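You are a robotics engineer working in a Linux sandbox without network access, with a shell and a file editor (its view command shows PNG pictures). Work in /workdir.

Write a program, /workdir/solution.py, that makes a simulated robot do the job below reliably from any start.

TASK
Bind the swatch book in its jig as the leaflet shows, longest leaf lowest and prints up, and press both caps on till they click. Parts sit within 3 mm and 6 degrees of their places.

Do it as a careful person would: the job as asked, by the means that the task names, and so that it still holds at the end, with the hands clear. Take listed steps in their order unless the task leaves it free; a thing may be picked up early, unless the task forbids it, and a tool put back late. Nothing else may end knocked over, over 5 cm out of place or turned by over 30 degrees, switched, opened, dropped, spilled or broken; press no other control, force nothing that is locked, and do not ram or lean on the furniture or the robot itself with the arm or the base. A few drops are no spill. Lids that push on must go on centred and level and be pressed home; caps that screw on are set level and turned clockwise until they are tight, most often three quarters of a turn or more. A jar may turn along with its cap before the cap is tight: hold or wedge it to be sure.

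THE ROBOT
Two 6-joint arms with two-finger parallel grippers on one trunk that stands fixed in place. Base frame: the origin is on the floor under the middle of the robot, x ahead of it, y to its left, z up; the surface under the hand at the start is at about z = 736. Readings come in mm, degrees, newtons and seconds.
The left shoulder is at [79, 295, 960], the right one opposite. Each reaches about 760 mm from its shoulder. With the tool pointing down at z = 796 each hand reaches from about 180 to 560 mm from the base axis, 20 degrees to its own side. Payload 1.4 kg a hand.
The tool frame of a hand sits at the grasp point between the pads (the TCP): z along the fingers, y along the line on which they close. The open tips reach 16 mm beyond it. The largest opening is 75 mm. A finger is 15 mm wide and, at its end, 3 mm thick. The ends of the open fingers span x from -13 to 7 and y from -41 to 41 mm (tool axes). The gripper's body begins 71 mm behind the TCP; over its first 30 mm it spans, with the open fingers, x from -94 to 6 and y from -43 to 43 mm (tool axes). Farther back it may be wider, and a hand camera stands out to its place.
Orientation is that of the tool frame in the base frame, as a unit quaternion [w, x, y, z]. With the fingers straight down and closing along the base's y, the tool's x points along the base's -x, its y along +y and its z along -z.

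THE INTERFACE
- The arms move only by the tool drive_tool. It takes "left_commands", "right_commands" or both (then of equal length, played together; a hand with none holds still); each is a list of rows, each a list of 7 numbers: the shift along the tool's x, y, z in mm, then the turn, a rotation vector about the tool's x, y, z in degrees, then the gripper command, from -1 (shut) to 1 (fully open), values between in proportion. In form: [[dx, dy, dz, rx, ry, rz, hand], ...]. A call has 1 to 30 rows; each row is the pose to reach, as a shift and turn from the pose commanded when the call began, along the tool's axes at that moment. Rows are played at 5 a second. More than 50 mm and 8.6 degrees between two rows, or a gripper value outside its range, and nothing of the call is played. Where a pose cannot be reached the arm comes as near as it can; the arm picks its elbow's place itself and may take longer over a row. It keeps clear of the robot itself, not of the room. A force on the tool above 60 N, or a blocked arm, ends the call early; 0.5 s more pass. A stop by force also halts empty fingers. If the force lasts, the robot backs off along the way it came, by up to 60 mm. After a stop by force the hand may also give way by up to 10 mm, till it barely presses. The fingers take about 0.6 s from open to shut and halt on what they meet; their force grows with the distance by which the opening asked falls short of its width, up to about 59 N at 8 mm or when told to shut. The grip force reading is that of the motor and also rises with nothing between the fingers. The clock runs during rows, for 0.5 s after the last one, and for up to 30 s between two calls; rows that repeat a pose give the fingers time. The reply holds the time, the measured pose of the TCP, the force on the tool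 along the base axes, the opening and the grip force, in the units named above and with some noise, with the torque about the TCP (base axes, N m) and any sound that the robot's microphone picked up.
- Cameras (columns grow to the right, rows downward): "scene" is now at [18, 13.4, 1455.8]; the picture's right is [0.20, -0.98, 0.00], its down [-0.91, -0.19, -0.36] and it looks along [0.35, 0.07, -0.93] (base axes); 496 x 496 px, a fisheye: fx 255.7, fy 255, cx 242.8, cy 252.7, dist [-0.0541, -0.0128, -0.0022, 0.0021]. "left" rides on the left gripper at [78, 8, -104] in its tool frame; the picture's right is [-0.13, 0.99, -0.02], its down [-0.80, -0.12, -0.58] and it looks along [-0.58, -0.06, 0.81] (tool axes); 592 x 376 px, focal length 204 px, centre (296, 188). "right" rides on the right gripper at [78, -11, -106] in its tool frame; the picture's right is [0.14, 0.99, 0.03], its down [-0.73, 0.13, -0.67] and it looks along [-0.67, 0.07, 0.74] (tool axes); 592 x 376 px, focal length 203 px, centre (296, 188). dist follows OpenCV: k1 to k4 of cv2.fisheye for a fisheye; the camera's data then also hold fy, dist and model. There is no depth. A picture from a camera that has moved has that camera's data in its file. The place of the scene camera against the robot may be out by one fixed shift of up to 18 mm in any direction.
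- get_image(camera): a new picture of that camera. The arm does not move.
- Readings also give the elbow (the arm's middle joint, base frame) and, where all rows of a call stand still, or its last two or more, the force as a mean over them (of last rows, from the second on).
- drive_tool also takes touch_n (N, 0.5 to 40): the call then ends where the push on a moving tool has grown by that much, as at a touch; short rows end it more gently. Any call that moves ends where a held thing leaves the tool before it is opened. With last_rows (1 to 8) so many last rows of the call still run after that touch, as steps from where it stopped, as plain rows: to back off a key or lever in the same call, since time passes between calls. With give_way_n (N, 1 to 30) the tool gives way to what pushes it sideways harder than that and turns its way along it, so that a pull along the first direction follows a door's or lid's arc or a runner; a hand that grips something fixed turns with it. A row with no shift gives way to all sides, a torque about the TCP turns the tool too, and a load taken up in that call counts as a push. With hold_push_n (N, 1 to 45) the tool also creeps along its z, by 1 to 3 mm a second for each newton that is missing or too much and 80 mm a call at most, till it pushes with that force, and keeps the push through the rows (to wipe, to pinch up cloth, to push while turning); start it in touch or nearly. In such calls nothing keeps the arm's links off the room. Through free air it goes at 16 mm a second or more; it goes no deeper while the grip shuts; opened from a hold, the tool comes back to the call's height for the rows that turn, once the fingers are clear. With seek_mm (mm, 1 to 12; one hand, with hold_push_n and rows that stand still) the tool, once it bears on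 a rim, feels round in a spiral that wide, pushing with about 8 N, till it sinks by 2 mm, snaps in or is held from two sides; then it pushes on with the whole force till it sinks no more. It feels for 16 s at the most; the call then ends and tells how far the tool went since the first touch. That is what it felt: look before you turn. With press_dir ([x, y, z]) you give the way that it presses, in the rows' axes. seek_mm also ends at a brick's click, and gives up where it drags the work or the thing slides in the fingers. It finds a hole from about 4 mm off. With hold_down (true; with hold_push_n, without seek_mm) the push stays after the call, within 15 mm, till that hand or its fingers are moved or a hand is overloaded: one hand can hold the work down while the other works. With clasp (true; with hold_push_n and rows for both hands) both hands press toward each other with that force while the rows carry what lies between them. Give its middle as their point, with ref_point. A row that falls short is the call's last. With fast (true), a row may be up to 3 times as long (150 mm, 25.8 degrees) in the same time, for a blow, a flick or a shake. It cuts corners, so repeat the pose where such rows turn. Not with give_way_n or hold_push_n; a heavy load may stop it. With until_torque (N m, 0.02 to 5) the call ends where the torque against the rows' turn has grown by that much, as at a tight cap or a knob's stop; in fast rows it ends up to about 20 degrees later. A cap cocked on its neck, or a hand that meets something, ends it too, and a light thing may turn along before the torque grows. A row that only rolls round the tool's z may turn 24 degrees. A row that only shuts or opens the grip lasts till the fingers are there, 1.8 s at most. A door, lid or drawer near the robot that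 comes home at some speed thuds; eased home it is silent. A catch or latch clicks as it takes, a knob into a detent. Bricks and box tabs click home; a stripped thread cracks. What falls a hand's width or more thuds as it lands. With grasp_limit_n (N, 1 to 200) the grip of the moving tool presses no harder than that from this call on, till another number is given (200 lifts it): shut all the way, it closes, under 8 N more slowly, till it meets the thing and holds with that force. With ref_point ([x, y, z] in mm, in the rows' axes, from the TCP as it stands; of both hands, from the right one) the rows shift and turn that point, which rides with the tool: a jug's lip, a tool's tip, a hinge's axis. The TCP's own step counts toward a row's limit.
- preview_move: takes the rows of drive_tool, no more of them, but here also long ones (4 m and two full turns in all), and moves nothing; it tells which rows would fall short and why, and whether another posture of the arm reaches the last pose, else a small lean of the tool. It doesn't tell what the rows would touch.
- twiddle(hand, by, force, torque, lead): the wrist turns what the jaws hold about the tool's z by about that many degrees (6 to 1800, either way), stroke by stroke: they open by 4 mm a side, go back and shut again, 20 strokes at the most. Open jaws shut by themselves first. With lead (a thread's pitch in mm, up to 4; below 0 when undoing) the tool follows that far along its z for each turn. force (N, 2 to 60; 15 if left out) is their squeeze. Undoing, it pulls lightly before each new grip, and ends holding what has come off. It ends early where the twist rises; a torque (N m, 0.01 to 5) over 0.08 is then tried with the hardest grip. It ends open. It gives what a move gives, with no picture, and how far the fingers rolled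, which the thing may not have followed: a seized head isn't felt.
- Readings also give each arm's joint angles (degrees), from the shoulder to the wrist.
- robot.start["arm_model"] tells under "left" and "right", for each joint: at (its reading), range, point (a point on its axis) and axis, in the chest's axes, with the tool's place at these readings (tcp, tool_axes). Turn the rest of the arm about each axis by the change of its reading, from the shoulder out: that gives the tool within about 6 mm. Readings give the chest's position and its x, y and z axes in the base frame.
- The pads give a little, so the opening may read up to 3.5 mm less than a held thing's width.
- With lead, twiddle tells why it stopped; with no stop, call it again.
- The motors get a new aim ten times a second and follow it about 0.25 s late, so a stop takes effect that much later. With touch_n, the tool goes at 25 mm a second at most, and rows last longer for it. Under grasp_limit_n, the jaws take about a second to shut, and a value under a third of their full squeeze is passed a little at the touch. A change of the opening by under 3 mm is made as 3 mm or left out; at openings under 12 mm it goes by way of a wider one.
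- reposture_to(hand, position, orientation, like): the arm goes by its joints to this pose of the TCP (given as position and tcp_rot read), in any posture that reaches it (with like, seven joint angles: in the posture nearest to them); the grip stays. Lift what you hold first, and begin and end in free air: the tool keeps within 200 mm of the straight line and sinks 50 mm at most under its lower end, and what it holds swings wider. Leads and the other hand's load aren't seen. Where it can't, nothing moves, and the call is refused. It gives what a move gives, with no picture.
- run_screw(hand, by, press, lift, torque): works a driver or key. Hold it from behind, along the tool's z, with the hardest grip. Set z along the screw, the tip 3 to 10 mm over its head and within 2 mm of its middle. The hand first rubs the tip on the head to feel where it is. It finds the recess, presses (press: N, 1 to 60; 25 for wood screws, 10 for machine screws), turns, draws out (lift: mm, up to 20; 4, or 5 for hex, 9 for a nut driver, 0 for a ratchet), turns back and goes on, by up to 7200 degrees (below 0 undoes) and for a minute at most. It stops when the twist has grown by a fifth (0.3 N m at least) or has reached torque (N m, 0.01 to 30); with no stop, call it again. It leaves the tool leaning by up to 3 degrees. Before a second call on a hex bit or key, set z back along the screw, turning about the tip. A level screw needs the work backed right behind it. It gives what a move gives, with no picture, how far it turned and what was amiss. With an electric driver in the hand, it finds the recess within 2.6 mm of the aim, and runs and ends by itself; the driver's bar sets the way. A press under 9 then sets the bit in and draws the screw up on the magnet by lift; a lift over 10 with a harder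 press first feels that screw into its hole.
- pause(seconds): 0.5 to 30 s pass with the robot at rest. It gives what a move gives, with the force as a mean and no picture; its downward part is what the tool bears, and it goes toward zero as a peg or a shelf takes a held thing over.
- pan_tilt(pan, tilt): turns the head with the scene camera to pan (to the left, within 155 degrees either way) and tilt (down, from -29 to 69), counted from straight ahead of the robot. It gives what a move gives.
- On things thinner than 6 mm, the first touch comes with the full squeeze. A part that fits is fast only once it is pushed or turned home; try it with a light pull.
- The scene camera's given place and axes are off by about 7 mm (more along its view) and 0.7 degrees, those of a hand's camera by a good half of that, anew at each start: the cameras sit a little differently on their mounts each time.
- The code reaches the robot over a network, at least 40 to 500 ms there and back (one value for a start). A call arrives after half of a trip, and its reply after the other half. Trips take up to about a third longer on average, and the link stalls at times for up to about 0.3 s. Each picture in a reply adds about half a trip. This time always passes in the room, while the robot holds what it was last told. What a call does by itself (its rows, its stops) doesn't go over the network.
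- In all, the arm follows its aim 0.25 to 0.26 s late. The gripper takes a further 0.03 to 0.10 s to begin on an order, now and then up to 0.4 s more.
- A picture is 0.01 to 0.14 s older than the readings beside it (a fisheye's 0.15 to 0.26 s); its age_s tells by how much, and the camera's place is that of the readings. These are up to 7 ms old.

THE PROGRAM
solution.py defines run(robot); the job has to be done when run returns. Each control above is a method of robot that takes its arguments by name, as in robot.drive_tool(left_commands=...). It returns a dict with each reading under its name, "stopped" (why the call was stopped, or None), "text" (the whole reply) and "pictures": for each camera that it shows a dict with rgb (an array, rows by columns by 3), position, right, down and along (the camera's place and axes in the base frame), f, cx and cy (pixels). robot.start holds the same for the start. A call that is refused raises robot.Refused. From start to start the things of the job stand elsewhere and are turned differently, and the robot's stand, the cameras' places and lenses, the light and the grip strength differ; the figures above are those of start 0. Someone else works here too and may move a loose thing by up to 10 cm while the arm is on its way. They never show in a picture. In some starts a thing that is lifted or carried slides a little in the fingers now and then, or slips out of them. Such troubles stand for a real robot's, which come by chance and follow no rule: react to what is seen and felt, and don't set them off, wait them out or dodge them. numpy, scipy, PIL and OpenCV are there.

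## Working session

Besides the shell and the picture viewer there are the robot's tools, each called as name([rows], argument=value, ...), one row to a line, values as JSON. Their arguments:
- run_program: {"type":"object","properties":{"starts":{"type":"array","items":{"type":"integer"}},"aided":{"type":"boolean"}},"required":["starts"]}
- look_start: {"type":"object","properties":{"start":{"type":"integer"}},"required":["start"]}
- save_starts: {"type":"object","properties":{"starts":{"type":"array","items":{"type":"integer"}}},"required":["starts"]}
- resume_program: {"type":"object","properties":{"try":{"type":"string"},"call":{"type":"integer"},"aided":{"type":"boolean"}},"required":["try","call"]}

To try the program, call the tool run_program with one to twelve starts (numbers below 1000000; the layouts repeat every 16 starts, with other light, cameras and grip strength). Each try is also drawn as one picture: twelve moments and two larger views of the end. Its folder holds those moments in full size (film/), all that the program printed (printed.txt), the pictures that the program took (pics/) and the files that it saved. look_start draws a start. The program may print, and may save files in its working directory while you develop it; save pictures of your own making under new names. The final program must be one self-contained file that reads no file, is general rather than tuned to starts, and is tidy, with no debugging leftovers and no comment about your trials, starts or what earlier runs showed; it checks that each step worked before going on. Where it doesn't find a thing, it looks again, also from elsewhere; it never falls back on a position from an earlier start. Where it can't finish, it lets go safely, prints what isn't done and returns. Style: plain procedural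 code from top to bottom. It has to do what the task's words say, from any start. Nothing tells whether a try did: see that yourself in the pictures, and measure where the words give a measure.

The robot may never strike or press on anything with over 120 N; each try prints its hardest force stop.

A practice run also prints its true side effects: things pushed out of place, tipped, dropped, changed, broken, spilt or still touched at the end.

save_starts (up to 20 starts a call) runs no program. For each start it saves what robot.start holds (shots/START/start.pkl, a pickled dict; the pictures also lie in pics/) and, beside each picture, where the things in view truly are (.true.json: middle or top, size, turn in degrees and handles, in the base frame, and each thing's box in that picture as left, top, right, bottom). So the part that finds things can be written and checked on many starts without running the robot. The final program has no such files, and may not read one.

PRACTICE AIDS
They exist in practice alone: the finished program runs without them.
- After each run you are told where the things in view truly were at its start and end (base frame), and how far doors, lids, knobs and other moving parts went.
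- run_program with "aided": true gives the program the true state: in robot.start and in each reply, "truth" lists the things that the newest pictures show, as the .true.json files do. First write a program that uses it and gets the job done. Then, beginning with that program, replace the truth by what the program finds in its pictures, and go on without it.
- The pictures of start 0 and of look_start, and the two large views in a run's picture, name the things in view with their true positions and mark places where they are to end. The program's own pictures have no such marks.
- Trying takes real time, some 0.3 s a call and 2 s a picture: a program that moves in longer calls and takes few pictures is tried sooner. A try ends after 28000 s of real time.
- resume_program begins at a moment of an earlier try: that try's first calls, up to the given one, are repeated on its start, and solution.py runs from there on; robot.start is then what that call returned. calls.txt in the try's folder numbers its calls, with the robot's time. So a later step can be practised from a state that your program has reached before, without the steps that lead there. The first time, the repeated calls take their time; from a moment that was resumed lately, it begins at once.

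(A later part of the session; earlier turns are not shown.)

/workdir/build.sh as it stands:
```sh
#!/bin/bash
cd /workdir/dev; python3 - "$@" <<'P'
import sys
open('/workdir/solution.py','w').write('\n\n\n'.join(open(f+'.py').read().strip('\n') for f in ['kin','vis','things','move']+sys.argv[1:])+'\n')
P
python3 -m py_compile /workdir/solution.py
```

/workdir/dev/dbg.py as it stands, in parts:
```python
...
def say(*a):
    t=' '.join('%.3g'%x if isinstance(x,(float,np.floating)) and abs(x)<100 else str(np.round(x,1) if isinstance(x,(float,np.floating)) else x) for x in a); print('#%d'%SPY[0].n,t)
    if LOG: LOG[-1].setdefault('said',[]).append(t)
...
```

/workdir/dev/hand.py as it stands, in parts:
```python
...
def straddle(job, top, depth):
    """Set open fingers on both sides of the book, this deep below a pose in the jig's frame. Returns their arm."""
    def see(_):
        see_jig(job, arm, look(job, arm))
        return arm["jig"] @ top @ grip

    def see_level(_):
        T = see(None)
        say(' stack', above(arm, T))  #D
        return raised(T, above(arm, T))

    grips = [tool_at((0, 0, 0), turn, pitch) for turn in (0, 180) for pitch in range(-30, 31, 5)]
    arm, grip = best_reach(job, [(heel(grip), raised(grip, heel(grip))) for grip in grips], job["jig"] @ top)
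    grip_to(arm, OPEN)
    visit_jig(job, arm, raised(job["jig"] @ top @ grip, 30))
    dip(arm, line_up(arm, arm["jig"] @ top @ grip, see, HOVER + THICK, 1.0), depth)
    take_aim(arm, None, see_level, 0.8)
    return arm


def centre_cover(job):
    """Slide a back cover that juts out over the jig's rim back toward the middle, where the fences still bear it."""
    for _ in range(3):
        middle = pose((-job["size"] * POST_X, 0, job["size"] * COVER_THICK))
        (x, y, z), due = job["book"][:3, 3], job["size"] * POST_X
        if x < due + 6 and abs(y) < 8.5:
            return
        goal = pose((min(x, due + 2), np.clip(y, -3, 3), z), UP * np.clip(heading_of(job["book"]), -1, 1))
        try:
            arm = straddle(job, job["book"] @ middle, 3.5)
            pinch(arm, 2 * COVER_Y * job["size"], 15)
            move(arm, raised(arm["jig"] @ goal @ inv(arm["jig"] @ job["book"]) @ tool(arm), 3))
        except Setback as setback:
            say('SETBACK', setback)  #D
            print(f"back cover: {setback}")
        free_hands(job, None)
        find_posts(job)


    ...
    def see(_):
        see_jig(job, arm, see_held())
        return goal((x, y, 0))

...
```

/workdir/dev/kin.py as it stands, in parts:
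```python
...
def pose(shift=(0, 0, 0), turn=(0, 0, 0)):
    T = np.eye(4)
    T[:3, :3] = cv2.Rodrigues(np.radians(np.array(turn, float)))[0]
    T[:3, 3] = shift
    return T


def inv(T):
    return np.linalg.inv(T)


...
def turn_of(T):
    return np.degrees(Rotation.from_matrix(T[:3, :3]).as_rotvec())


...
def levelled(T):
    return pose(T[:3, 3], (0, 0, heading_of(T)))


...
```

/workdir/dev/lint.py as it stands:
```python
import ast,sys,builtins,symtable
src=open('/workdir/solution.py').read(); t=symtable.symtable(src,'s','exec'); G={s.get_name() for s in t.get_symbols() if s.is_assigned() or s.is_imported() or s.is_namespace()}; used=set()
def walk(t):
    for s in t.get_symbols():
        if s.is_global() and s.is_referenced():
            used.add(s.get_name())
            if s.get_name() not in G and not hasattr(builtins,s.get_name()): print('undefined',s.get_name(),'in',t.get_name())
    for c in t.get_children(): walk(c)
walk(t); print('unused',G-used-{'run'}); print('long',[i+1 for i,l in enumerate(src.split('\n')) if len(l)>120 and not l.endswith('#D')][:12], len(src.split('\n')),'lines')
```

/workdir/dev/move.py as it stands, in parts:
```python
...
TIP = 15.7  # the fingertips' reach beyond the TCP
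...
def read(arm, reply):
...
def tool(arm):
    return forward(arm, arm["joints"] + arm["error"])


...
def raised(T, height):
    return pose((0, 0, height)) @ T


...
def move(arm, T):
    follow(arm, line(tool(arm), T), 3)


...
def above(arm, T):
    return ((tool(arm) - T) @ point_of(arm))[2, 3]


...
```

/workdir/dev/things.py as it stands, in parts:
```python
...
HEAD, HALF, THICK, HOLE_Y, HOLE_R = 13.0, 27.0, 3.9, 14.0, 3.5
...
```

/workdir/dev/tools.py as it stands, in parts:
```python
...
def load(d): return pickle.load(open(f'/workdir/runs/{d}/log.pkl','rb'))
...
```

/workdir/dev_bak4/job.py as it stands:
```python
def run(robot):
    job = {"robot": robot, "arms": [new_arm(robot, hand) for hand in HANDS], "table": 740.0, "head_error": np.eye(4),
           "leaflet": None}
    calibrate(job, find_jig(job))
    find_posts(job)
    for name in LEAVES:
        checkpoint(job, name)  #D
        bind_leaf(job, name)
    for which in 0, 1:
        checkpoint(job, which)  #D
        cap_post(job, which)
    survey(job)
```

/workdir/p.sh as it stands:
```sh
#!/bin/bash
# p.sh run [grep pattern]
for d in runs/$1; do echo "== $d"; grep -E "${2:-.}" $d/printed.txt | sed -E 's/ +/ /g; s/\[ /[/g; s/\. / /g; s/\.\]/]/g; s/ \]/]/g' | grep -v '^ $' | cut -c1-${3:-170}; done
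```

```bash
cd /workdir/dev; cat > /tmp/z2.py <<'E'
from vt import *
for run,lo,hi in ('045_start1615',40,70),('045_start1631',44,112):
  D=load(run); print(D.keys())
  for e in D['log']:
    if lo<=e['n']<=hi and 'jig' in e:
        M=inv(e['mount']); T=e['pose']@M@pose((0,0,TIP)); J=e['pose']@e['jig']
        print(e['n'],'tip',T[:3,3].round(1),'jig',J[:3,3].round(1),turn_of(inv(levelled(J))@J).round(1),'rel',(inv(J)@T)[:3,3].round(1),round(e['jq'],2))
E
PYTHONPATH=$PYTHONPATH:. python3 -W ignore /tmp/z2.py; cat dbg.py
```

```text
dict_keys(['log', 'truth', 'job', 'ckpt', 'taps'])
41 tip [545.6 -75.3 854.5] jig [ 540.1 -122.2  746.2] [-0.8 -0.2 -0. ] rel [ 47.6  -1.9 108.1] 0.79
43 tip [536.8 -43.7 825.6] jig [ 539.6 -120.3  746. ] [-0.1 -0.6 -0. ] rel [76.6 10.8 78.9] 0.82
46 tip [ 533.6 -114.1  791.3] jig [ 540.5 -126.3  745. ] [-0.4 -0.1 -0. ] rel [11.4  7.9 46.4] 0.83
49 tip [ 537.2 -116.   767.2] jig [ 539.1 -123.9  744.4] [-1.1 -0.2 -0. ] rel [ 7.7  2.3 22.9] 0.8
54 tip [ 536.1 -112.6  769.8] jig [ 539.4 -124.9  745.6] [-1.1 -0.1 -0. ] rel [11.9  4.1 24.2] 0.77
56 tip [ 532.1 -113.   753.2] jig [ 538.3 -125.2  744.3] [-1.8 -0.2 -0. ] rel [11.6  7.1  9.1] 0.71
59 tip [ 529.3 -114.5  754.2] jig [ 539.3 -124.3  745.7] [-0.7 -0.1 -0. ] rel [ 8.7 10.8  8.6] 0.74
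62 tip [ 529.4 -114.4  754.1] jig [ 539.2 -123.9  745.7] [-0.6 -0.3 -0. ] rel [ 8.5 10.7  8.4] 0.76
69 tip [545.4 -74.7 851.1] jig [ 542.  -124.6  749.1] [-1.3 -0.3 -0. ] rel [ 50.5   0.1 101.7] 0.62
dict_keys(['log', 'truth', 'job', 'ckpt', 'taps'])
45 tip [544.4 -68.8 840.7] jig [ 540.1 -120.   734.4] [-0.2 -0.1 -0. ] rel [ 51.6  -0.7 106.2] 0.83
47 tip [535.9 -36.1 813.3] jig [ 539.3 -118.5  734.2] [-0.  -0.2 -0. ] rel [82.1 10.1 78.9] 0.83
50 tip [ 532.3 -108.4  777.4] jig [ 537.9 -123.3  732.8] [-0.6  0.1  0. ] rel [14.4  6.4 44.8] 0.87
53 tip [ 530.  -113.5  749. ] jig [ 535.2 -123.1  732.8] [ 0. -0.  0.] rel [ 9.2  5.9 16.2] 0.88
56 tip [ 529.5 -111.5  750.7] jig [ 536.  -123.2  733.8] [-0.1  0.1  0. ] rel [11.1  7.4 16.9] 0.9
58 tip [ 528.1 -112.1  741.7] jig [ 535.3 -123.1  732.4] [ 0.1 -0.2  0. ] rel [10.5  8.1  9.3] 0.79
63 tip [ 526.  -111.4  742.4] jig [ 535.5 -123.1  733.6] [-0.1 -0.1 -0. ] rel [10.9 10.4  8.7] 0.88
69 tip [548.  -68.4 841.4] jig [ 541.1 -122.7  734.8] [-0.2 -0.2 -0. ] rel [ 55.   -2.4 106.4] 0.81
71 tip [531.9 -35.8 809.9] jig [ 539.2 -117.9  734.5] [ 0.  -0.3  0. ] rel [81.7 14.1 74.9] 0.79
76 tip [ 534.2 -108.4  781.2] jig [ 538.7 -126.4  733.2] [-0.  -1.8 -0. ] rel [19.1  5.8 47.4] 0.65
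79 tip [ 535.7 -114.2  756.8] jig [ 536.8 -128.6  733.2] [-0.2 -1.7 -0. ] rel [15.   2.  23.2] 0.57
82 tip [ 531.6 -116.2  758.2] jig [ 537.3 -128.4  734.3] [-0.3 -1.7 -0. ] rel [12.4  6.5 23.6] 0.59
84 tip [ 526.  -118.3  741.3] jig [ 535.3 -135.   732.5] [-0.9 -0.9 -0. ] rel [16.2 10.3  8.7] 0.49
88 tip [544.3 -69.7 840.5] jig [ 539.7 -120.4  735.6] [-0.3 -1.  -0. ] rel [ 52.7  -1.2 104.1] 0.78
90 tip [535.5 -35.9 814.6] jig [ 539.5 -118.3  734.3] [ 0.  -0.2  0. ] rel [82.1 10.7 80. ] 0.85
93 tip [ 532.9 -108.1  779.2] jig [ 537.8 -123.8  732.5] [-0.6 -0.1 -0. ] rel [15.3  5.6 46.7] 0.94
96 tip [ 534.9 -111.   755. ] jig [ 535.6 -123.6  732.5] [ 0.  -0.1  0. ] rel [12.5  1.7 22.5] 0.9
99 tip [ 532.7 -110.2  756.6] jig [ 536.1 -123.7  733.9] [-0.1 -0.2 -0. ] rel [13.3  4.4 22.7] 0.86
102 tip [ 527.6 -111.4  742. ] jig [ 535.2 -123.6  732.6] [ 0.1 -0.2  0. ] rel [11.6  8.5  9.3] 0.79
106 tip [ 526.1 -112.2  743.3] jig [ 535.5 -123.6  733.7] [-0.1 -0.2 -0. ] rel [10.7 10.3  9.6] 0.9
111 tip [547.5 -68.1 841.6] jig [ 541.5 -123.4  735.5] [-0.1 -0.9 -0. ] rel [ 57.3  -1.6 105.2] 0.76
import pickle
np.set_printoptions(precision=2, suppress=True, linewidth=170)
LOG=[]; TAPS=[]; TRUTH={}; SPY=[]
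def say(*a):
    t=' '.join('%.3g'%x if isinstance(x,(float,np.floating)) and abs(x)<100 else str(np.round(x,1) if isinstance(x,(float,np.floating)) else x) for x in a); print('#%d'%SPY[0].n,t)
    if LOG: LOG[-1].setdefault('said',[]).append(t)
def six(D): return np.r_[D[:3,3],turn_of(D)].round(1)
class Spy:
    def __init__(s,robot): s.r=robot; s.start=robot.start; s.Refused=robot.Refused; s.n=0; s.note(robot.start); SPY.append(s)
    def note(s,r):
        for t in r.get('truth',[]): TRUTH[t['name'].replace(' swatch','') if t['name']!='post cap' else ('cap',*t['centre'][:2])]=t
    def __getattr__(s,k):
        def f(**kw):
            r=getattr(s.r,k)(**kw); s.n+=1; s.note(r); s.last=r
            ex=[l for l in r['text'].split('\n') if not l.startswith(('time','left_','right_','chest','head pan','left joints allow','right joints allow','stops so far'))]
            if ex and (k not in('get_image','preview_move') or 'heard' in r['text']): say('REPLY',ex)
            return r
        return f
def shrink(v):
    return {k:(cv2.imencode('.png',x)[1] if k=='rgb' and x.ndim==3 else x) for k,x in v.items() if k not in('colour','clear','wood','tinted')}
def keep(v):
    LOG.append(v)
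    if len(LOG)>20: LOG[-20]=shrink(LOG[-20])
_look=look; _survey=survey; JOB=[]
def look(job,arm):
    v=_look(job,arm); v.update(hand=arm['hand'],mount=arm['mount'],width=arm['width'],table=job['table'],n=SPY[0].n,truth=SPY[0].last.get('truth')); keep(v); return v
def survey(job):
    JOB[:]=[job]; v=_survey(job); v.update(hand='scene',table=job['table'],n=SPY[0].n,truth=SPY[0].last.get('truth')); keep(v); return v
CKPT={}
def checkpoint(job,key):
    j={k:v for k,v in job.items() if k!='robot'}; j['arms']=[{k:({x:y for x,y in v.items() if x!='rgb'} if k=='lens' else v) for k,v in a.items() if k!='robot'} for a in job['arms']]
    CKPT[key]=pickle.dumps(j); say('CHECKPOINT',key)
_run=run
def run(robot):
    try: _run(Spy(robot))
    except Exception:
        import traceback; print(traceback.format_exc()[-900:])
    finally:
        job={k:v for k,v in JOB[0].items() if k not in('robot','scene')}; job['arms']=[{k:v for k,v in a.items() if k!='robot'} for a in job['arms']]
        log=[shrink(v) for v in LOG]
        pickle.dump(dict(log=log,truth=TRUTH,job=job,ckpt=CKPT,taps=TAPS),open('log.pkl','wb')); print(' '*3000)
```

View /workdir/pics/a.png

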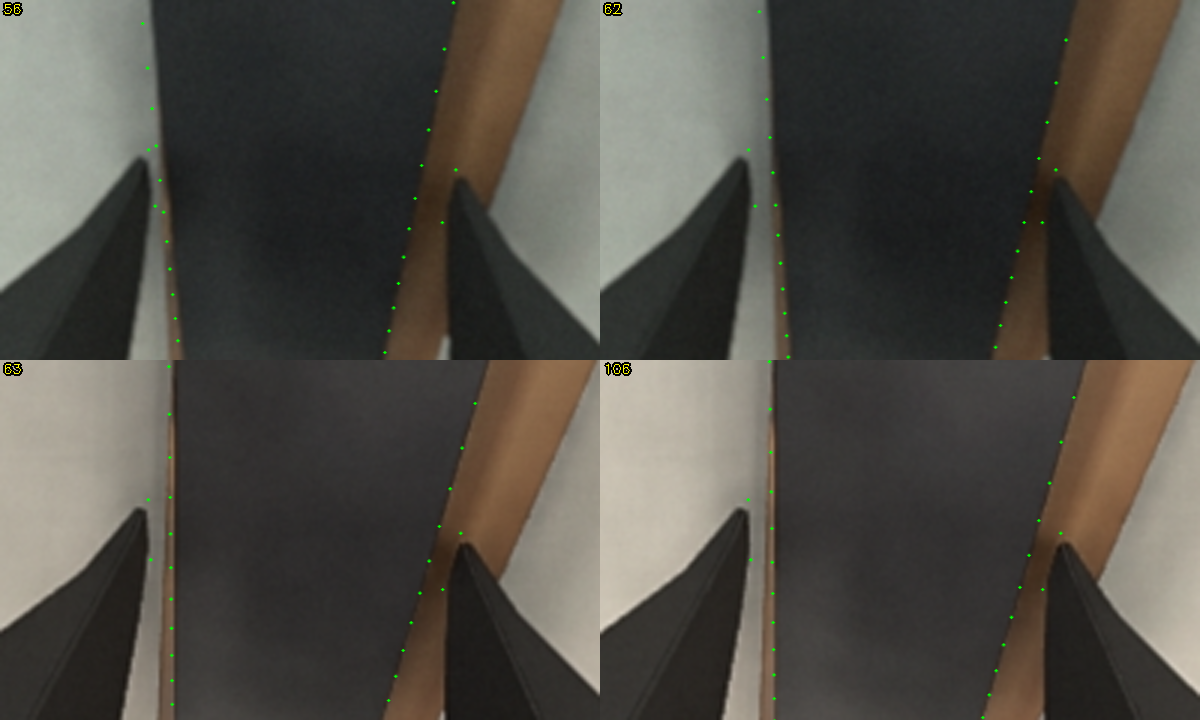

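```bash
cd /workdir; cat dev/leaves.py
```

```text
# ---------------------------------------------------------------- the leaves

BITE = 0.7  # how far the fingertips are to reach below a leaf
RAIL = 27.0  # a rest's rails lie this far from the middle of a leaf on it


def middle_of(job, name):
    return np.array([job["size"] * (HEAD - LEAVES[name][0] / 2), 0, 0])


def seat(job, name):
    """Where a leaf belongs, in the jig's frame."""
    return raised(job["book"], job["size"] * (COVER_THICK + THICK * (1 + list(LEAVES).index(name))))


def leaf_guesses(job, name, last):
    if last is not None:
        yield last
    found = match(survey(job), leaf_boxes(name, job["size"]), job["table"] + 18, (FRONT, 780), (-580, 580),
                  range(0, 360, 4), count=5)
    say('scene', name, [(round(float(score), 2), T[:2, 3].round()) for score, T in found])  #D
    yield from (T for score, T in found if score > 0.6 * found[0][0])


def find_leaf(job, name, last):
    """Pose of a leaf, and the view that shows it."""
    for guess in leaf_guesses(job, name, last):
        middle = put(guess, middle_of(job, name))
        arm = nearest_arm(job, middle)
        for height in 100, 60:
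            view = look_down(job, arm, middle, heading_of(guess), height, 30 + middle_of(job, name)[0])
            place, quality = spot_leaf(view, name, job["size"], middle, 60)
            say('found', name, quality, six(place))  #D
            if quality > 0.7:
                return place, view
    raise Setback("not found")


def leaf_grips(job, name):
    """(cost, tool pose in the leaf's frame, whether the camera then looks down through the holes), cheapest first."""
    middle, grips = -middle_of(job, name)[0], []
    stations = [(back, 0) for back in (20, 30, 40, 50, middle) if back < 2 * middle]
    stations += [(middle, roll) for roll in (4, -4, 8, -8)]
    for (back, roll), turn, pitch in itertools.product(stations, (0, 180), range(-30, 31, 5)):
        depth = BITE + job["size"] * (THICK + HALF * np.sin(np.radians(abs(roll))))
        cost = max(back - 40, (40 - back) * middle / 35) / 10 + abs(pitch - 9) / 5 + abs(roll) + turn / 30
        grips.append((cost, tool_at((-back, 0, -depth), turn, pitch, roll), turn == roll == 0 <= pitch + 10 and back <= 50))
    return cheapest(grips)


def blindness(job, arm, hover, grip):
    """The cost of not seeing the far corners of the jig past a leaf that hovers at this pose in the jig's frame."""
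    camera = grip @ arm["mount"]
    rays = put(inv(hover), END) - camera[:3, 3]
    crossings = camera[:3, 3] - rays * camera[2, 3] / rays[:, 2:]
    past_leaf = (abs(crossings[:, :2]) > job["size"] * np.array([HEAD, HALF]) + 6).any(1)
    return 2 * sum(~(past_leaf & shows_end(arm["lens"], inv(hover @ camera) @ pose((4, 0, 0))))) ** 2


def binding_grips(job, name):
    """(cost, arm, grip, tilt of the leaf about its length) with which the leaf can be brought over the posts."""
    ways = []
    for arm, (cost, grip, sees_holes) in itertools.product(job["arms"], leaf_grips(job, name)):
        choices = []
        for tilt in range(-10, 11, 2):
            hover = tips(job) @ pose((0, 0, HOVER + THICK), (tilt, 0, 0))
            if sees_holes and reaches(arm, job["jig"] @ seat(job, name) @ pose(turn=(tilt, 0, 0)) @ grip, 3.5):
                extra = abs(tilt) / 1.5 + strain(arm, job["jig"] @ hover @ grip) + blindness(job, arm, hover, grip)
                choices.append((cost + extra, arm, grip, tilt))
        ways += cheapest(choices)[:1]
    return cheapest(ways)


def lies_low(job, place):
    return place[2, 3] < job["table"] + 13


def on_book(job, T):
    return (abs(put(inv(job["jig"]) @ T, (0, 0, TIP))[:2]) < (BOARD_X, BOARD_Y)).all()


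def sidestep(job, view, place, grip):
    """(cost, shift across the leaf) that keeps the open fingers off what stands beside a leaf on the table."""
    return min((abs(y) / 2 + crowding(job, view, place @ pose((0, y, 0)) @ grip, HALF * job["size"]), y)
               for y in (0, 2, -2, 4, -4))


def hindrance(job, arm, name, place, view, grip):
    """Extra cost of a grip: on a flat top a slanted finger gets little hold, and on a rest the rails are in its way."""
    cost = shunned(job, place @ grip) + strain(arm, place @ grip) * 0.8
    if lies_low(job, place) or on_book(job, place @ grip):
        cost += 0.6 * (heel(grip) + 3 * HALF * abs(grip[2, 1])) ** 2
        return cost + (sidestep(job, view, place, grip)[0] if lies_low(job, place) else 0)
    from_middle = abs(put(grip, TIP_CORNERS.mean(0)) - middle_of(job, name))[0]
    return cost + 3 * (abs(from_middle - RAIL * job["size"]) < 15)


def rated(job, name, place, view, ways):
    """Of ways (cost, arm, grip, ...), those that will do for the leaf where it lies, cheapest first."""
    ways = [(hindrance(job, way[1], name, place, view, way[2]), *way) for way in ways if works_at(way[1], place @ way[2])]
    return cheapest((extra + cost, *way) for extra, cost, *way in ways if extra < 17)


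def leaf_picks(job, name, place, view):
    grips = [(cost, arm, grip) for cost, grip, _ in leaf_grips(job, name) for arm in job["arms"]]
    return rated(job, name, place, view, grips)


def plan_leaf(job, name, place, view):
    """(arm, grip, tilt, spot): the leaf goes onto the posts with that tilt, or else to a spot for a new grip."""
    binding = binding_grips(job, name)
    ways = first(1, ((*way, None) for way in rated(job, name, place, view, binding) if unhindered(way[1], place @ way[2])))
    if binding and (not ways or ways[0][0] > binding[0][0] + 7):
        picks = first(40, (pick for pick in leaf_picks(job, name, place, view) if unhindered(pick[1], place @ pick[2])))
        outline = job["size"] * oblong(HEAD - LEAVES[name][0], HEAD, HALF, -THICK)
        relays, binding = [], cheapest((cost + 0.6 * heel(way[1]) ** 2, *way) for cost, *way in binding)
        for extra, spot in picks and bare_spots(job, outline, range(-45, 46, 15)):
            onward = first(1, (way for way in binding if reaches(way[1], spot @ way[2], 7)))
            fitting = first(1, (pick for pick in picks if onward and works_at(pick[1], spot @ pick[2])))
            relays += [(4 + extra + pick[0] + way[0], spot, pick, way) for pick in fitting for way in onward]
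        ways += first(1, ((cost, *pick[1:], 0, spot) for cost, spot, pick, way in cheapest(relays)
                          if unhindered(pick[1], spot @ pick[2]) and unhindered(way[1], spot @ way[2])))
    return cheapest(ways)[0][1:] if ways else None


def see_leaf(job, view, name, guess, held=False):
    seen, quality = leaf_near(view, name, job["size"], inv(view["pose"]) @ guess, held)
    if quality < (0.5 if held else 0.6):
        say('leaf quality', quality)  #D
        raise Setback("not where it was expected")
    return view["pose"] @ seen


def leaf_tracker(job, arm, name, grip):
    """A function that tells by the hand's camera where a tool pose lies that is given in the leaf's frame."""
    return lambda T: see_leaf(job, look(job, arm), name, T @ inv(grip)) @ grip


def pushes(job, name, place, view):
    """(cost, fingertips' place, heading, distance) of pushes after which a leaf can be gripped.

    The fingers go behind its edge, or else bear on it. On a rest it goes along the rails; on the table it should meet
    nothing and stay near the jig."""
    resting, middle = not lies_low(job, place) and place[2, 2] > 0.995, middle_of(job, name)
    halves = job["size"] * np.array([LEAVES[name][0] / 2, HALF])
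    for turn in (90, 270) if resting and not on_book(job, place @ pose(middle)) else (0, 90, 180, 270):
        T, (near, wide, distance) = place @ pose(middle, turn * UP), (*halves[::-1], 30) if turn % 180 else (*halves, 50)
        goal = pose(put(pose(turn=heading_of(T) * UP), (distance, 0, 0))) @ place
        before, after = (abs(put(inv(job["jig"]) @ X, middle)[1]) for X in (place, goal))
        behind, ahead = 0, 0
        if not resting:
            behind = occupied(job, view, T, -near - np.arange(5, 25), range(-10, 11))
            ahead = 2 * occupied(job, view, T, near + np.arange(5, distance), np.arange(-wide, wide))
            ahead += max(0, after - max(before, 120)) / 2
        picks = leaf_picks(job, name, goal, dict(view, tinted=view["wood"])) if put(goal, middle)[0] > FRONT - 25 else []
        for cost, _, _ in first(1, (pick for pick in picks if unhindered(pick[1], goal @ pick[2]))):
            say('pushes', turn, cost, behind, ahead)  #D
            yield cost + ahead + behind, put(T, (-near - 15, 0, -6 if resting else -3.5)), heading_of(T), distance + 10
            yield cost + ahead + 15, put(T, (near - 14, 0, -10)), heading_of(T), distance


def push_leaf(job, name, place, view):
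    """Shift a leaf that can't be gripped where it lies with the shut fingers. Returns its new place."""
    slants = list(itertools.product(range(0, 360, 30), range(-30, 31, 15), range(-50, 51, 10)))
    choices = [(cost + abs(turn % 180 - 90) / 30 + abs(pitch) / 8 + abs(roll) / 20,
                tool_at(point, heading + turn, pitch, roll), put(pose(turn=heading * UP), (distance, 0, 0)))
               for cost, point, heading, distance in pushes(job, name, place, view) for turn, pitch, roll in slants]
    arm, T, shift = best_reach(job, choices, np.eye(4))
    T = raised(T, heel(T))
    shove(job, arm, T, leaf_tracker(job, arm, name, inv(place) @ T), shift)
    return pose(shift) @ place


def gauge(job, arm):
    """Pinch a leaf, whose width tells the size of the set."""
    job["widths"].append(pinch(arm, 2 * HALF * job["size"], 25))
    set_size(job, np.median(job["widths"]) / (2 * HALF))


def take_leaf(job, arm, name, place, view, grip):
    """Pick a leaf up by its long edges. Distances in pictures go by the set's size, so the first grip only gauges it."""
    job["tried"].append(place @ grip)
    floor, extra, slack, aside = BITE + heel(grip), 0.5, 1.5, 0
    if lies_low(job, place):
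        grip, floor, extra, aside = raised(grip, floor), 0.5, 2.5, sidestep(job, view, place, grip)[1]
    elif on_book(job, place @ grip):
        grip, floor, slack = raised(grip, floor + 0.6), 0, 0.6
    aim = pose((0, aside, 0)) @ grip
    see = leaf_tracker(job, arm, name, aim)
    grip_to(arm, 2 * HALF * job["size"] + 14)
    go(job, arm, raised(place @ aim, 45))
    T = see(place @ aim)
    say('take', arm['hand'], six(aim), LOG[-1]['q'], six(T @ inv(aim)))  #D
    if not job["widths"]:
        close_in(arm, raised(T, -2), leaf_tracker(job, arm, name, raised(aim, -2)), 2.3, floor + 5)
        gauge(job, arm)
        let_go(arm, 15)
        T = see(T)
    close_in(arm, T, see, slack, floor, extra)
    gauge(job, arm)
    lift(arm, inv(grip))
    see_held_leaf(job, arm, name)
    say('held', six(grip @ arm['held']))  #D


def see_held_leaf(job, arm, name):
    """A view in which the held leaf is measured anew and then masked out."""
    view = look(job, arm)
    place = see_leaf(job, view, name, tool(arm) @ arm["held"], True)
    arm["held"] = inv(tool(arm)) @ place
    outline = job["size"] * oblong(HEAD - LEAVES[name][0], HEAD, HALF, -THICK / 2)
    hide(view["clear"], pixels(view, put(inv(view["pose"]) @ place, outline)), 4)
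    return view


def thread_leaf(job, arm, name, tilt):
    """Lower the held leaf over the posts, square it, and let go of it with the fingers just clear of the stack."""
    def see(_):
        see_jig(job, arm, see_held_leaf(job, arm, name))
        T = arm["jig"] @ goal @ inv(arm["held"])
        say(' down', above(arm, T))  #D
        return raised(T, above(arm, T))

    lead_on(job, arm, pose((0, 0, THICK + abs(tilt) / 8 - 0.5), (tilt, 0, 0)), lambda: see_held_leaf(job, arm, name))
    below = max(0, -put(inv(arm["held"]), TIP_CORNERS)[:, 2].min() - THICK)
    height = min(seat(job, name)[2, 3] + 2.5 + below + abs(tilt) / 2, tips(job)[2, 3] - 3)
    goal = pose((*job["home"][:2], height), (0, 0, job["home"][2])) @ pose(turn=(tilt, 0, 0))
    move(arm, arm["jig"] @ goal @ inv(arm["held"]))
    take_aim(arm, None, see, 1.2, 2)
    let_go(arm)


def is_bound(job, name):
    """Whether the leaf lies flat on the stack with its holes round the posts."""
    for view in views_of_posts(job):
        seen, quality = leaf_near(view, name, job["size"], view["jig"] @ seat(job, name))
        off = inv(view["jig"] @ seat(job, name)) @ seen
        say('bound', name, quality, six(off), job["size"])  #D
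        if quality > 0.6 and norm(off[:2, 3]) < 13 and off[2, 3] < 7 and norm(turn_of(off)) < 5:
            job["leaves"] += 1
            shift_book(job, *(inv(view["jig"]) @ seen)[:2, 3])
            see_tips(job, view, 3)
            return True
    return False


def bind_leaf(job, name):
    """Step by step: push a leaf clear or pass it on as needed, lower it over the posts, and see that it is there."""
    place, job["tried"], fumbles = None, [], 0
    for _ in range(16):
        try:
            place, view = find_leaf(job, name, free_hands(job, place))
            if norm((place - job["jig"] @ seat(job, name))[:2, 3]) < 10 and is_bound(job, name):
                return
            plan = plan_leaf(job, name, place, view) if fumbles < 2 else None
            fumbles = 0 if plan is None else fumbles + 1
            if plan is None:
                place = push_leaf(job, name, place, view)
                continue
            arm, grip, tilt, spot = plan
            take_leaf(job, arm, name, place, view, grip)
            fumbles = 0
            if spot is not None:
                put_down(job, arm, spot)
                place = spot
                continue
            thread_leaf(job, arm, name, tilt)
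            place = job["jig"] @ seat(job, name)
            if is_bound(job, name):
                return
        except Setback as setback:
            say('SETBACK', setback)  #D
            print(f"{name}: {setback}")
    raise Setback(f"the {name} could not be bound")


def askew(job):
    """How far the middle of the most skewed leaf lies beside the back cover's centre line."""
    view, size = inspect(job, put(job["book"], (-140, 0, 20)), 55, 35), job["size"]
    cover = view["jig"] @ raised(job["book"], 0.7 * COVER_THICK)
    job["book"] = job["book"] @ pose(turn=UP * find_skew(view, cover, -view["wood"], 100, 200, size * COVER_Y, 8))
    offsets = []
    for name, (length, colour) in list(LEAVES.items())[:3]:
        tail = size * (length - HEAD)
        skew = find_skew(view, view["jig"] @ seat(job, name), soft(view, colour), tail - 30, tail - 2, size * HALF, 4.5)
        offsets.append(abs(np.radians(skew) * middle_of(job, name)[0]))
    say('askew', np.array(offsets), heading_of(job["book"]))  #D
    return max(offsets)


def pinch_stack(job):
    """Even up the long leaves by pinching them together just above the back cover."""
    arm = straddle(job, seat(job, "spotted leaf") @ pose((-112 * job["size"], 0, 0)), 2.6 * THICK * job["size"])
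    grip_to(arm, 0, grasp_limit_n=15)
    say('stack width', arm['width'])  #D
    let_go(arm, 18)


def square_stack(job):
    """Whether the leaves lie square on the back cover, after evening them up as often as it takes."""
    job["tried"] = []
    for tolerance in 1.6, 1.8, 2.0, 2.3, 2.6, 2.8:
        try:
            free_hands(job, None)
            if askew(job) < tolerance:
                return True
            pinch_stack(job)
        except Setback as setback:
            say('SETBACK', setback)  #D
            print(f"squaring the leaves: {setback}")
    return False
```

```bash
cd /workdir; cat dev/caps.py dev/job.py
```

```text
# ---------------------------------------------------------------- the caps

CAP_GRIP = 6.0  # the fingertips' height above a cap's mouth
CAP_SLIDE = 7.0  # a cap slides this far onto its post before it has to be pressed


def post(job, which):
    """A post's tip, in the jig's frame."""
    return tips(job) @ pose(job["size"] * PAIR[which])


def cap_guesses(job, last):
    if last is not None:
        yield last
    found = match(survey(job), CAP_BOXES, job["table"] + 8, (FRONT, 820), (-580, 580), [0], 2, 5)
    say('scene caps', [(round(float(score), 2), T[:2, 3].round()) for score, T in found])  #D
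    yield from (T for score, T in found if score > 0.25)


def find_cap(job, last):
    """Pose of a loose cap, and the view that shows it."""
    def loose(T, margin):
        capped = [job["jig"] @ post(job, which) for which in (0, 1) if which not in job["bare"]]
        return all(norm((T - other)[:2, 3]) > margin for other in capped)

    for guess in cap_guesses(job, last):
        arm = nearest_arm(job, guess[:3, 3])
        if guess is last or loose(guess, 40):
            view = look_down(job, arm, guess[:3, 3], 180 + bearing(arm, guess[:3, 3]), 70, 10, 5)
            place, quality = spot_cap(view, job["size"], (*guess[:2, 3], job["table"]), 40)
            view["cap"] = inv(view["pose"]) @ place, job["size"]  #D
            say('found cap', quality, six(place))  #D
            if quality > 0.65 and loose(place, 15):
                return pose(place[:3, 3]), view
    raise Setback("not found")


def cap_holds(arm, point, pitch):
    """The tool poses in reach that hold a cap standing at a point."""
    poses = [tool_at(point + CAP_GRIP * UP, heading, pitch) for heading in range(0, 360, 10)]
    return [T for T in poses if works_at(arm, T, 4)]


def plan_cap(job, which, place, view):
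    """(arm, tool pose at the cap, tool pose where it is taken, whether that is the post or a spot for a new grip)."""
    tip, picks, binding = (job["jig"] @ post(job, which))[:3, 3], [], []
    for arm, pitch in itertools.product(job["arms"], range(-35, 31, 5)):
        holds = cheapest((crowding(job, view, T, CAP_R) + strain(arm, T) / 2 + abs(joints_for(arm, T)[0][5]) / 100
                          + shunned(job, T), arm, pitch, T) for T in cap_holds(arm, place[:3, 3], pitch))
        picks += first(1, (hold for hold in holds if strain(arm, hold[3]) < 7 and unhindered(arm, hold[3])))
        binding += cheapest((abs(pitch - 15) / 5 + strain(arm, T) + abs(heading_of(inv(job["jig"]) @ T) - 60) / 90,
                             arm, pitch, T) for T in cap_holds(arm, tip, pitch) if pitch >= 0)[:1]
    ways = [(cost + more, arm, T, goal, True) for cost, arm, pitch, T in picks for more, other, same, goal in binding
            if other is arm and same == pitch]
    for best, binder, binding_pitch, _ in cheapest(binding)[:1]:
        if not picks or ways and cheapest(ways)[0][0] < best + 5:
            break
        for extra, spot in bare_spots(job, oblong(-2 * CAP_R, 2 * CAP_R, 2 * CAP_R), [0])[:20]:
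            onward = sorted(strain(binder, T) for T in cap_holds(binder, spot[:3, 3], binding_pitch))[3:4]
            ways += [(best + 4 + cost + extra + more + abs(pitch - 5) / 5 + norm(turn_of(inv(T) @ goal)) / 90,
                      arm, T, goal, False)
                     for more in onward for cost, arm, pitch, T in picks for goal in cap_holds(arm, spot[:3, 3], pitch)]
    return next((way[1:] for way in cheapest(ways) if unhindered(way[1], way[3])), None)


def see_cap(job, view, guess, spread):
    seen, quality = fit_cap(view, job["size"], inv(view["pose"]) @ guess, spread, (9, 5, 3))
    view["cap"] = seen, job["size"]  #D
    view["q"] = quality  #D
    if quality < 0.2:
        say('cap quality', quality)  #D
        raise Setback("not where it was expected")
    return view["pose"] @ seen


def see_held_cap(job, arm):
    """A view in which the held cap is measured anew and then masked out."""
    view = look(job, arm)
    place = see_cap(job, view, tool(arm) @ arm["held"], (3, 1, 1, 0.5, 2, 0.01))
    arm["held"], seen = inv(tool(arm)) @ place, inv(view["pose"]) @ place
    hide(view["clear"], pixels(view, put(seen, drum(seen, [job["size"] * CAP_R] * 2, (0, job["size"] * CAP_SIDE))[:, 0])))
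    return view


def cap_tracker(job, arm, place, T):
    """A function that tells by the hand's camera where the tool pose T lies, which goes with the cap at place."""
    def see(target):
        cap = see_cap(job, look(job, arm), target @ inv(T) @ place, (6, 6, 3, 0.01, 0.01, 0.01))
        return pose((cap - place)[:3, 3]) @ T

    return see


def draw_in(job, place):
    """Hook a cap that stands too far out with the back of the shut fingers and draw it nearer. Returns its new place."""
    arm = nearest_arm(job, place[:3, 3])
    heading = bearing(arm, place[:3, 3])
    outward = put(pose(turn=(0, 0, heading)), (1, 0, 0))
    point = place[:3, 3] + 18 * outward + 3 * UP
    hooks = [leaned(arm, tool_at(point, heading + 85) @ pose((4, 0, 0)), point, lean) for lean in range(30, 66, 5)]
    T = next((T for T in hooks if reaches(arm, T, 10)), hooks[-1])
    if not reaches(arm, T, 1) or not reaches(arm, pose(-60 * outward) @ T):
        raise Setback("out of reach")
    shove(job, arm, T, cap_tracker(job, arm, place, T), -55 * outward)
    return pose(-50 * outward) @ place


def take_cap(job, arm, place, T):
    see = cap_tracker(job, arm, place, T)
    grip_to(arm, 2 * CAP_R * job["size"] + 16)
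    go(job, arm, raised(T, 35))
    job["tried"].append(T)
    cap = pose((close_in(arm, see(T), see, 2.3, 0) @ inv(T) @ place)[:3, 3], (0, 0, heading_of(T)))
    pinch(arm, 2 * CAP_R * job["size"], 30)
    lift(arm, inv(tool(arm)) @ cap)
    see_held_cap(job, arm)
    say('held cap', six(arm['held']))  #D


def set_cap(job, arm, which, goal):
    entry = pose(job["size"] * PAIR[which] - 0.5 * UP, (0, 0, heading_of(goal) - heading_of(job["jig"] @ tips(job))))
    lead_on(job, arm, entry, lambda: see_held_cap(job, arm))
    let_go(arm, 7)


def cap_seat(job, which):
    """Where a cap sits on a post, in the jig's frame."""
    return raised(post(job, which), -job["size"] * CAP_SLIDE)


def sits_on_post(job, which):
    for view in views_of_posts(job):
        guess = view["jig"] @ cap_seat(job, which)
        seen, quality = fit_cap(view, job["size"], guess, (4, 4, 2, 0.5, 0.5, 0.01), (12, 6, 3))
        view["cap"] = seen, job["size"]  #D
        say('on post', quality, six(inv(guess) @ seen))  #D
        if quality > 0.6 and norm((seen - guess)[:3, 3]) < 8:
            shift_book(job, *(job["book"] + inv(view["jig"]) @ (seen - guess))[:2, 3])
            return True
    return False


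def clicked(job):
    return job["heard"][-1:] in (["click"], ["snap"])


def bear_down(arm, start, force):
    """Bear straight down with the fingertips: each joint is commanded as far from start as its torque takes."""
    J = slopes(arm, arm["joints"] + arm["error"], point_of(arm))
    play(arm, np.linspace(arm["aim"], start + np.degrees(np.degrees(-J[2]) * force / STIFFNESS), 4)[1:], 2)


def press_cap(job, which):
    """Press on top of the cap that sits on a post with the shut fingertips, harder and harder till it clicks."""
    top = job["size"] * CAP_TOP * UP
    choices = [(abs(roll) / 2 + abs(turn - 60) / 60, tool_at(top, turn, 0, roll) @ pose((1.5, 0, 0)))
               for turn, roll in itertools.product(range(-180, 180, 10), range(-20, 21, 5))]
    arm, touch = best_reach(job, choices, job["jig"] @ cap_seat(job, which))
    grip_to(arm, 0)
    visit_jig(job, arm, raised(job["jig"] @ cap_seat(job, which) @ touch, 25))
    place = levelled(arm["jig"] @ cap_seat(job, which))
    see = cap_tracker(job, arm, place, place @ touch)
    T = line_up(arm, place @ touch, see, HOVER, 0.7)
    dip(arm, T, 1)
    say(' touch', six(inv(see(T)) @ tool(arm)), arm['force'], arm['hand'], six(T))  #D
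    start = arm["joints"]
    for force in range(8, 81, 6):
        bear_down(arm, start, force)
        say(' press', force, arm['force'])  #D
        if clicked(job) or arm["force"][2] > 52:
            break
    say(' pressed', six(inv(see(raised(T, above(arm, T)))) @ tool(arm)))  #D
    bear_down(arm, start, 0)
    move(arm, raised(tool(arm), 30))


def cap_post(job, which):
    """Step by step: draw a cap in or pass it on as needed, set it on the post, press it, and see that it is there."""
    place, job["tried"] = None, []
    job["heard"].clear()
    for _ in range(14):
        try:
            place, target = free_hands(job, place), job["jig"] @ post(job, which)
            if place is not None and norm((place - target)[:2, 3]) < 30 and sits_on_post(job, which):
                if clicked(job):
                    job["bare"].remove(which)
                    return
                press_cap(job, which)
                continue
            place, view = find_cap(job, place)
            plan = plan_cap(job, which, place, view)
            if plan is None:
                place = draw_in(job, place)
                continue
            arm, T, goal, binds = plan
            say('plan', arm['hand'], six(T), six(goal), binds)  #D
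            take_cap(job, arm, place, T)
            if binds:
                place = target
                set_cap(job, arm, which, goal)
            else:
                place = pose(put(goal, (0, 0, TIP)) - CAP_GRIP * UP, (0, 0, heading_of(goal)))
                put_down(job, arm, place)
        except Setback as setback:
            say('SETBACK', setback)  #D
            print(f"cap: {setback}")
    raise Setback("a cap could not be pressed on")
# ---------------------------------------------------------------- the job


def stand_clear(job):
    """Let go of whatever is held and take both hands away."""
    for _ in range(3):
        try:
            free_hands(job, None)
            for arm in job["arms"]:
                park(job, arm)
            return
        except (Setback, job["robot"].Refused) as trouble:
            print(f"while standing clear: {trouble}")


def run(robot):
    job = {"robot": robot, "table": 740.0, "head_error": np.eye(4), "leaflet": None, "widths": [], "heard": [],
           "tried": [], "leaves": 0, "bare": [0, 1]}
    job["arms"] = [new_arm(robot, hand, job["heard"]) for hand in HANDS]
    try:
        calibrate(job, find_jig(job))
        find_posts(job)
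        centre_cover(job)
        for name in LEAVES:
            checkpoint(job, name)  #D
            bind_leaf(job, name)
        checkpoint(job, "square")  #D
        square_stack(job)
        for which in 0, 1:
            checkpoint(job, which)  #D
            cap_post(job, which)
        print("The book is bound, and both caps have clicked.")
        if not square_stack(job):
            print("Not done: the leaves do not lie square.")
        next(views_of_posts(job))  #D
    except (Setback, robot.Refused) as trouble:
        undone = list(LEAVES)[job["leaves"]:] + ["a cap"] * len(job["bare"])
        print(f"Stopped: {trouble}. Not in place: {', '.join(undone)}.")
    stand_clear(job)
    survey(job)  #D
```

```bash
cd /workdir; ./p.sh '04[0-5]*' 'stack|askew' | grep -v '^==' | awk '{printf "%s | ", $0} /askew/ {print ""}' | cut -c1-200 | tail -50
```

```text
#379 askew [0 0.14 0.1] -0.0141 | 
#643 askew [0.17 0.14 0.1] -0.187 | 
#1085 askew [0.33 0.27 0.41] -0.22 | 
#496 askew [0 0.51 0.69] -0.21 | 
#415 askew [0 0.13 0.79] -0.466 | 
#660 askew [0.16 0.13 0.79] -0.236 | 
#502 askew [0.16 0.13 0.39] 0.0799 | 
#778 askew [0.16 0.25 0.29] 0.25 | 
#399 askew [0.34 0.41 0.43] 0.0397 | 
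#614 askew [0.34 0.28 0.43] -0.203 | 
#471 askew [0.16 0 0.1] -0.334 | 
#649 askew [0.16 0.13 0.21] -0.163 | 
#376 askew [0.46 0.13 0.48] -0.00245 | 
#522 askew [0.46 0.13 0.58] -0.0544 | 
#1160 askew [0.33 0.14 0.31] -0.0246 | 
#1876 askew [0.17 0.14 0.31] -0.247 | 
#1003 askew [0.53 0 0.22] 2.65 | 
#1055 askew [0.17 0.14 0.11] -0.147 | 
#1363 askew [0.17 0 0.21] -0.224 | 
#56 stack -0.158 | #59 stack -0.721 | #62 stack -0.941 | #1010 askew [0.17 0.27 0.73] -0.0876 | 
#1267 askew [0.17 0.27 0.63] -0.204 | 
#58 stack -0.0152 | #63 stack -0.589 | #102 stack -0.032 | #106 stack 0.299 | #1383 askew [0.35 0.14 0.33] 2.31 | 
#1632 askew [0.35 0.14 0.45] 2.32 | 
```

```bash
cd /workdir; for r in $(grep -l 'stack width' runs/*/printed.txt); do echo $r; grep -E 'stack|askew' $r | cut -c1-60 | tr '\n' '|'; echo; done
```

```text
runs/036_start1602/printed.txt
#1091 askew [0.   2.58 0.74] -0.287|#1100  stack -10.8|#1102 stack width 54.2|#1107 askew [0.   0.14 0.42] -0.187|#1400 askew [0.   0.   0.53] -0.226|
```

```bash
cd /workdir/dev; cat ed.py; cat > /tmp/e.py <<'E'
from ed import *
s=open('hand.py').read()
s=s.replace("""HOVER + THICK, 1.0), depth)
    take_aim""","""HOVER + THICK, 1.0), depth)
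    short = depth + above(arm, see(None))
    say(' short', short)  #D
    if short > 1.5:
        move(arm, raised(tool(arm), -short))
    take_aim""")
s=s.replace("straddle(job, job[\"book\"] @ middle, 3.5)","straddle(job, job[\"book\"] @ middle, 6.5)")
open('hand.py','w').write(s)
E
PYTHONPATH=$PYTHONPATH:. python3 /tmp/e.py; cd ..; ./build.sh setup hand leaves caps job dbg && python3 dev/lint.py; ./p.sh '045_start1631' 'SETBACK|pressed|on post|heard|bound|Stopped|Not done' | tail -40
```

```text
def sub(f,a,b,new):
    s=open(f).read(); i=s.index(a); k=s.index(b,i+1) if b else len(s); open(f,'w').write(s[:i]+new+s[k:])
def rep(f,a,b):
    s=open(f).read(); assert a in s,a; open(f,'w').write(s.replace(a,b))
def fun(f,new):
    "replace the function of the same name"
    import re
    s=open(f).read(); new=new.strip('\n'); i=s.index(new[:new.index('(')+1]); m=re.search(r'\n\n\n(?=\S)',s[i:]); open(f,'w').write(s[:i]+new+(s[i+m.start():] if m else '\n'))
unused set()
long [474, 500, 541, 1119, 1303, 1356, 1368, 1403, 1411, 1437, 1650, 1664] 1862 lines
== runs/045_start1631
#65 SETBACK the grip missed
#84 SETBACK the jig is not where it was expected
#107 SETBACK the grip missed
#245 bound floral leaf 0.869 [-0.3 -1.6 -1.3 -0.1 -0.2 -0.6] 1.08
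#334 SETBACK the jig is not where it was expected
#434 SETBACK the jig is not where it was expected
#548 SETBACK the arm fell short
#615 SETBACK the jig is not where it was expected
#681 bound striped leaf 0.9 [-0.3 -1.7 -0.8 -0.1 -0.8 -0.4] 1.08
#802 bound spotted leaf 0.738 [0.2 -1.3 1.1 0.3 0.4 -1.1] 1.08
#879 bound zigzag leaf 0.883 [-0.8 -0.3 -1.2 -0.3 -0.3 0.2] 1.08
#1038 SETBACK the jig is not where it was expected
#1380 bound title cover 0.883 [-0.1 -0.6 -1.6 -0.7 -0.5 0.4] 1.08
#1455 on post 1 [-1.1 0.1 -3.5 0.2 0.2 0]
#1485 REPLY ['heard: snap']
#1486 pressed [1 3.4 -3 2.3 -0.4 -0.2]
#1492 on post 1 [0.1 0 -3.8 0.1 0.3 -0]
#1505 SETBACK not where it was expected
#1514 SETBACK not where it was expected
#1526 SETBACK not where it was expected
#1539 SETBACK not where it was expected
#1609 on post 1 [-1.1 -0 -2.7 -0.4 0.1 0]
#1622 REPLY ['heard: snap']
#1623 pressed [1.4 3.4 -3.3 2.6 -0.9 -0.1]
#1629 on post 1 [-0.4 0.2 -3.6 -0.4 0.1 -0]
The book is bound, and both caps have clicked.
```

run_program(starts=[1615,1631,1647], aided=true)

```text
start 1615: the program ran to its end; ended at 5035 s after 2858 calls; force stops 0; side effects: none; picture: runs/046_start1615/film.png
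truly, at the start (base frame, mm): floral swatch leaf middle [529.0, 156.0, 757.0], turned -70.0 degrees; striped swatch leaf middle [421.0, -378.0, 757.0], turned 73.0 degrees; spotted swatch leaf middle [613.0, 187.0, 757.0], turned -70.0 degrees; zigzag swatch leaf middle [444.0, 126.0, 757.0], turned -70.0 degrees; title cover middle [510.0, -408.0, 757.0], turned -108.0 degrees; post cap middle [389.0, -105.0, 741.0], turned -170.0 degrees; short leaf rest middle [465.0, -391.0, 744.0], turned -107.0 degrees; long leaf rest middle [529.0, 156.0, 744.0], turned -70.0 degrees
truly, at the end (base frame, mm): floral swatch leaf middle [542.0, -101.0, 751.0], turned -97.0 degrees; striped swatch leaf middle [545.0, -82.0, 755.0], turned -96.0 degrees; spotted swatch leaf middle [546.0, -63.0, 760.0], turned -97.0 degrees; zigzag swatch leaf middle [548.0, -45.0, 764.0], turned -97.0 degrees; title cover middle [550.0, -26.0, 768.0], turned -97.0 degrees; post cap middle [598.0, -326.0, 741.0], turned -83.0 degrees; post cap middle [436.0, -60.0, 741.0], turned 42.0 degrees; short leaf rest middle [465.0, -391.0, 744.0], turned -107.0 degrees

start 1631: the program ran to its end; ended at 2248 s after 1157 calls; force stops 0; side effects: none; picture: runs/046_start1631/film.png
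truly, at the start (base frame, mm): floral swatch leaf middle [529.0, 156.0, 757.0], turned -70.0 degrees; striped swatch leaf middle [421.0, -377.0, 757.0], turned 73.0 degrees; spotted swatch leaf middle [613.0, 187.0, 757.0], turned -70.0 degrees; zigzag swatch leaf middle [444.0, 126.0, 757.0], turned -70.0 degrees; title cover middle [510.0, -408.0, 757.0], turned -108.0 degrees; post cap middle [598.0, -326.0, 741.0], turned -83.0 degrees; post cap middle [389.0, -105.0, 741.0], turned -170.0 degrees; back cover middle [531.0, -108.0, 762.0], turned -93.0 degrees; short leaf rest middle [465.0, -391.0, 744.0], turned -107.0 degrees; long leaf rest middle [529.0, 156.0, 744.0], turned -70.0 degrees
truly, at the end (base frame, mm): floral swatch leaf middle [538.0, -113.0, 751.0], turned -94.0 degrees; striped swatch leaf middle [539.0, -95.0, 755.0], turned -94.0 degrees; spotted swatch leaf middle [540.0, -76.0, 760.0], turned -94.0 degrees; zigzag swatch leaf middle [542.0, -57.0, 764.0], turned -94.0 degrees; title cover middle [543.0, -38.0, 768.0], turned -94.0 degrees; short leaf rest middle [465.0, -391.0, 744.0], turned -107.0 degrees

start 1647: the program ran to its end; ended at 530 s after 188 calls; force stops 0; side effects: none; picture: runs/046_start1647/film.png
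truly, at the start (base frame, mm): floral swatch leaf middle [529.0, 156.0, 757.0], turned -70.0 degrees; striped swatch leaf middle [421.0, -378.0, 757.0], turned 73.0 degrees; spotted swatch leaf middle [613.0, 187.0, 757.0], turned -70.0 degrees; zigzag swatch leaf middle [444.0, 126.0, 757.0], turned -70.0 degrees; title cover middle [510.0, -408.0, 757.0], turned -108.0 degrees; post cap middle [389.0, -105.0, 741.0], turned -170.0 degrees; short leaf rest middle [465.0, -391.0, 744.0], turned -107.0 degrees; long leaf rest middle [529.0, 156.0, 744.0], turned -70.0 degrees
truly, at the end (base frame, mm): floral swatch leaf middle [490.0, -134.0, 746.0], turned -94.0 degrees; striped swatch leaf middle [421.0, -378.0, 757.0], turned 73.0 degrees; spotted swatch leaf middle [613.0, 187.0, 757.0], turned -70.0 degrees; zigzag swatch leaf middle [444.0, 126.0, 757.0], turned -70.0 degrees; title cover middle [510.0, -408.0, 757.0], turned -108.0 degrees; post cap middle [598.0, -326.0, 741.0], turned -83.0 degrees; short leaf rest middle [465.0, -391.0, 744.0], turned -107.0 degrees
```

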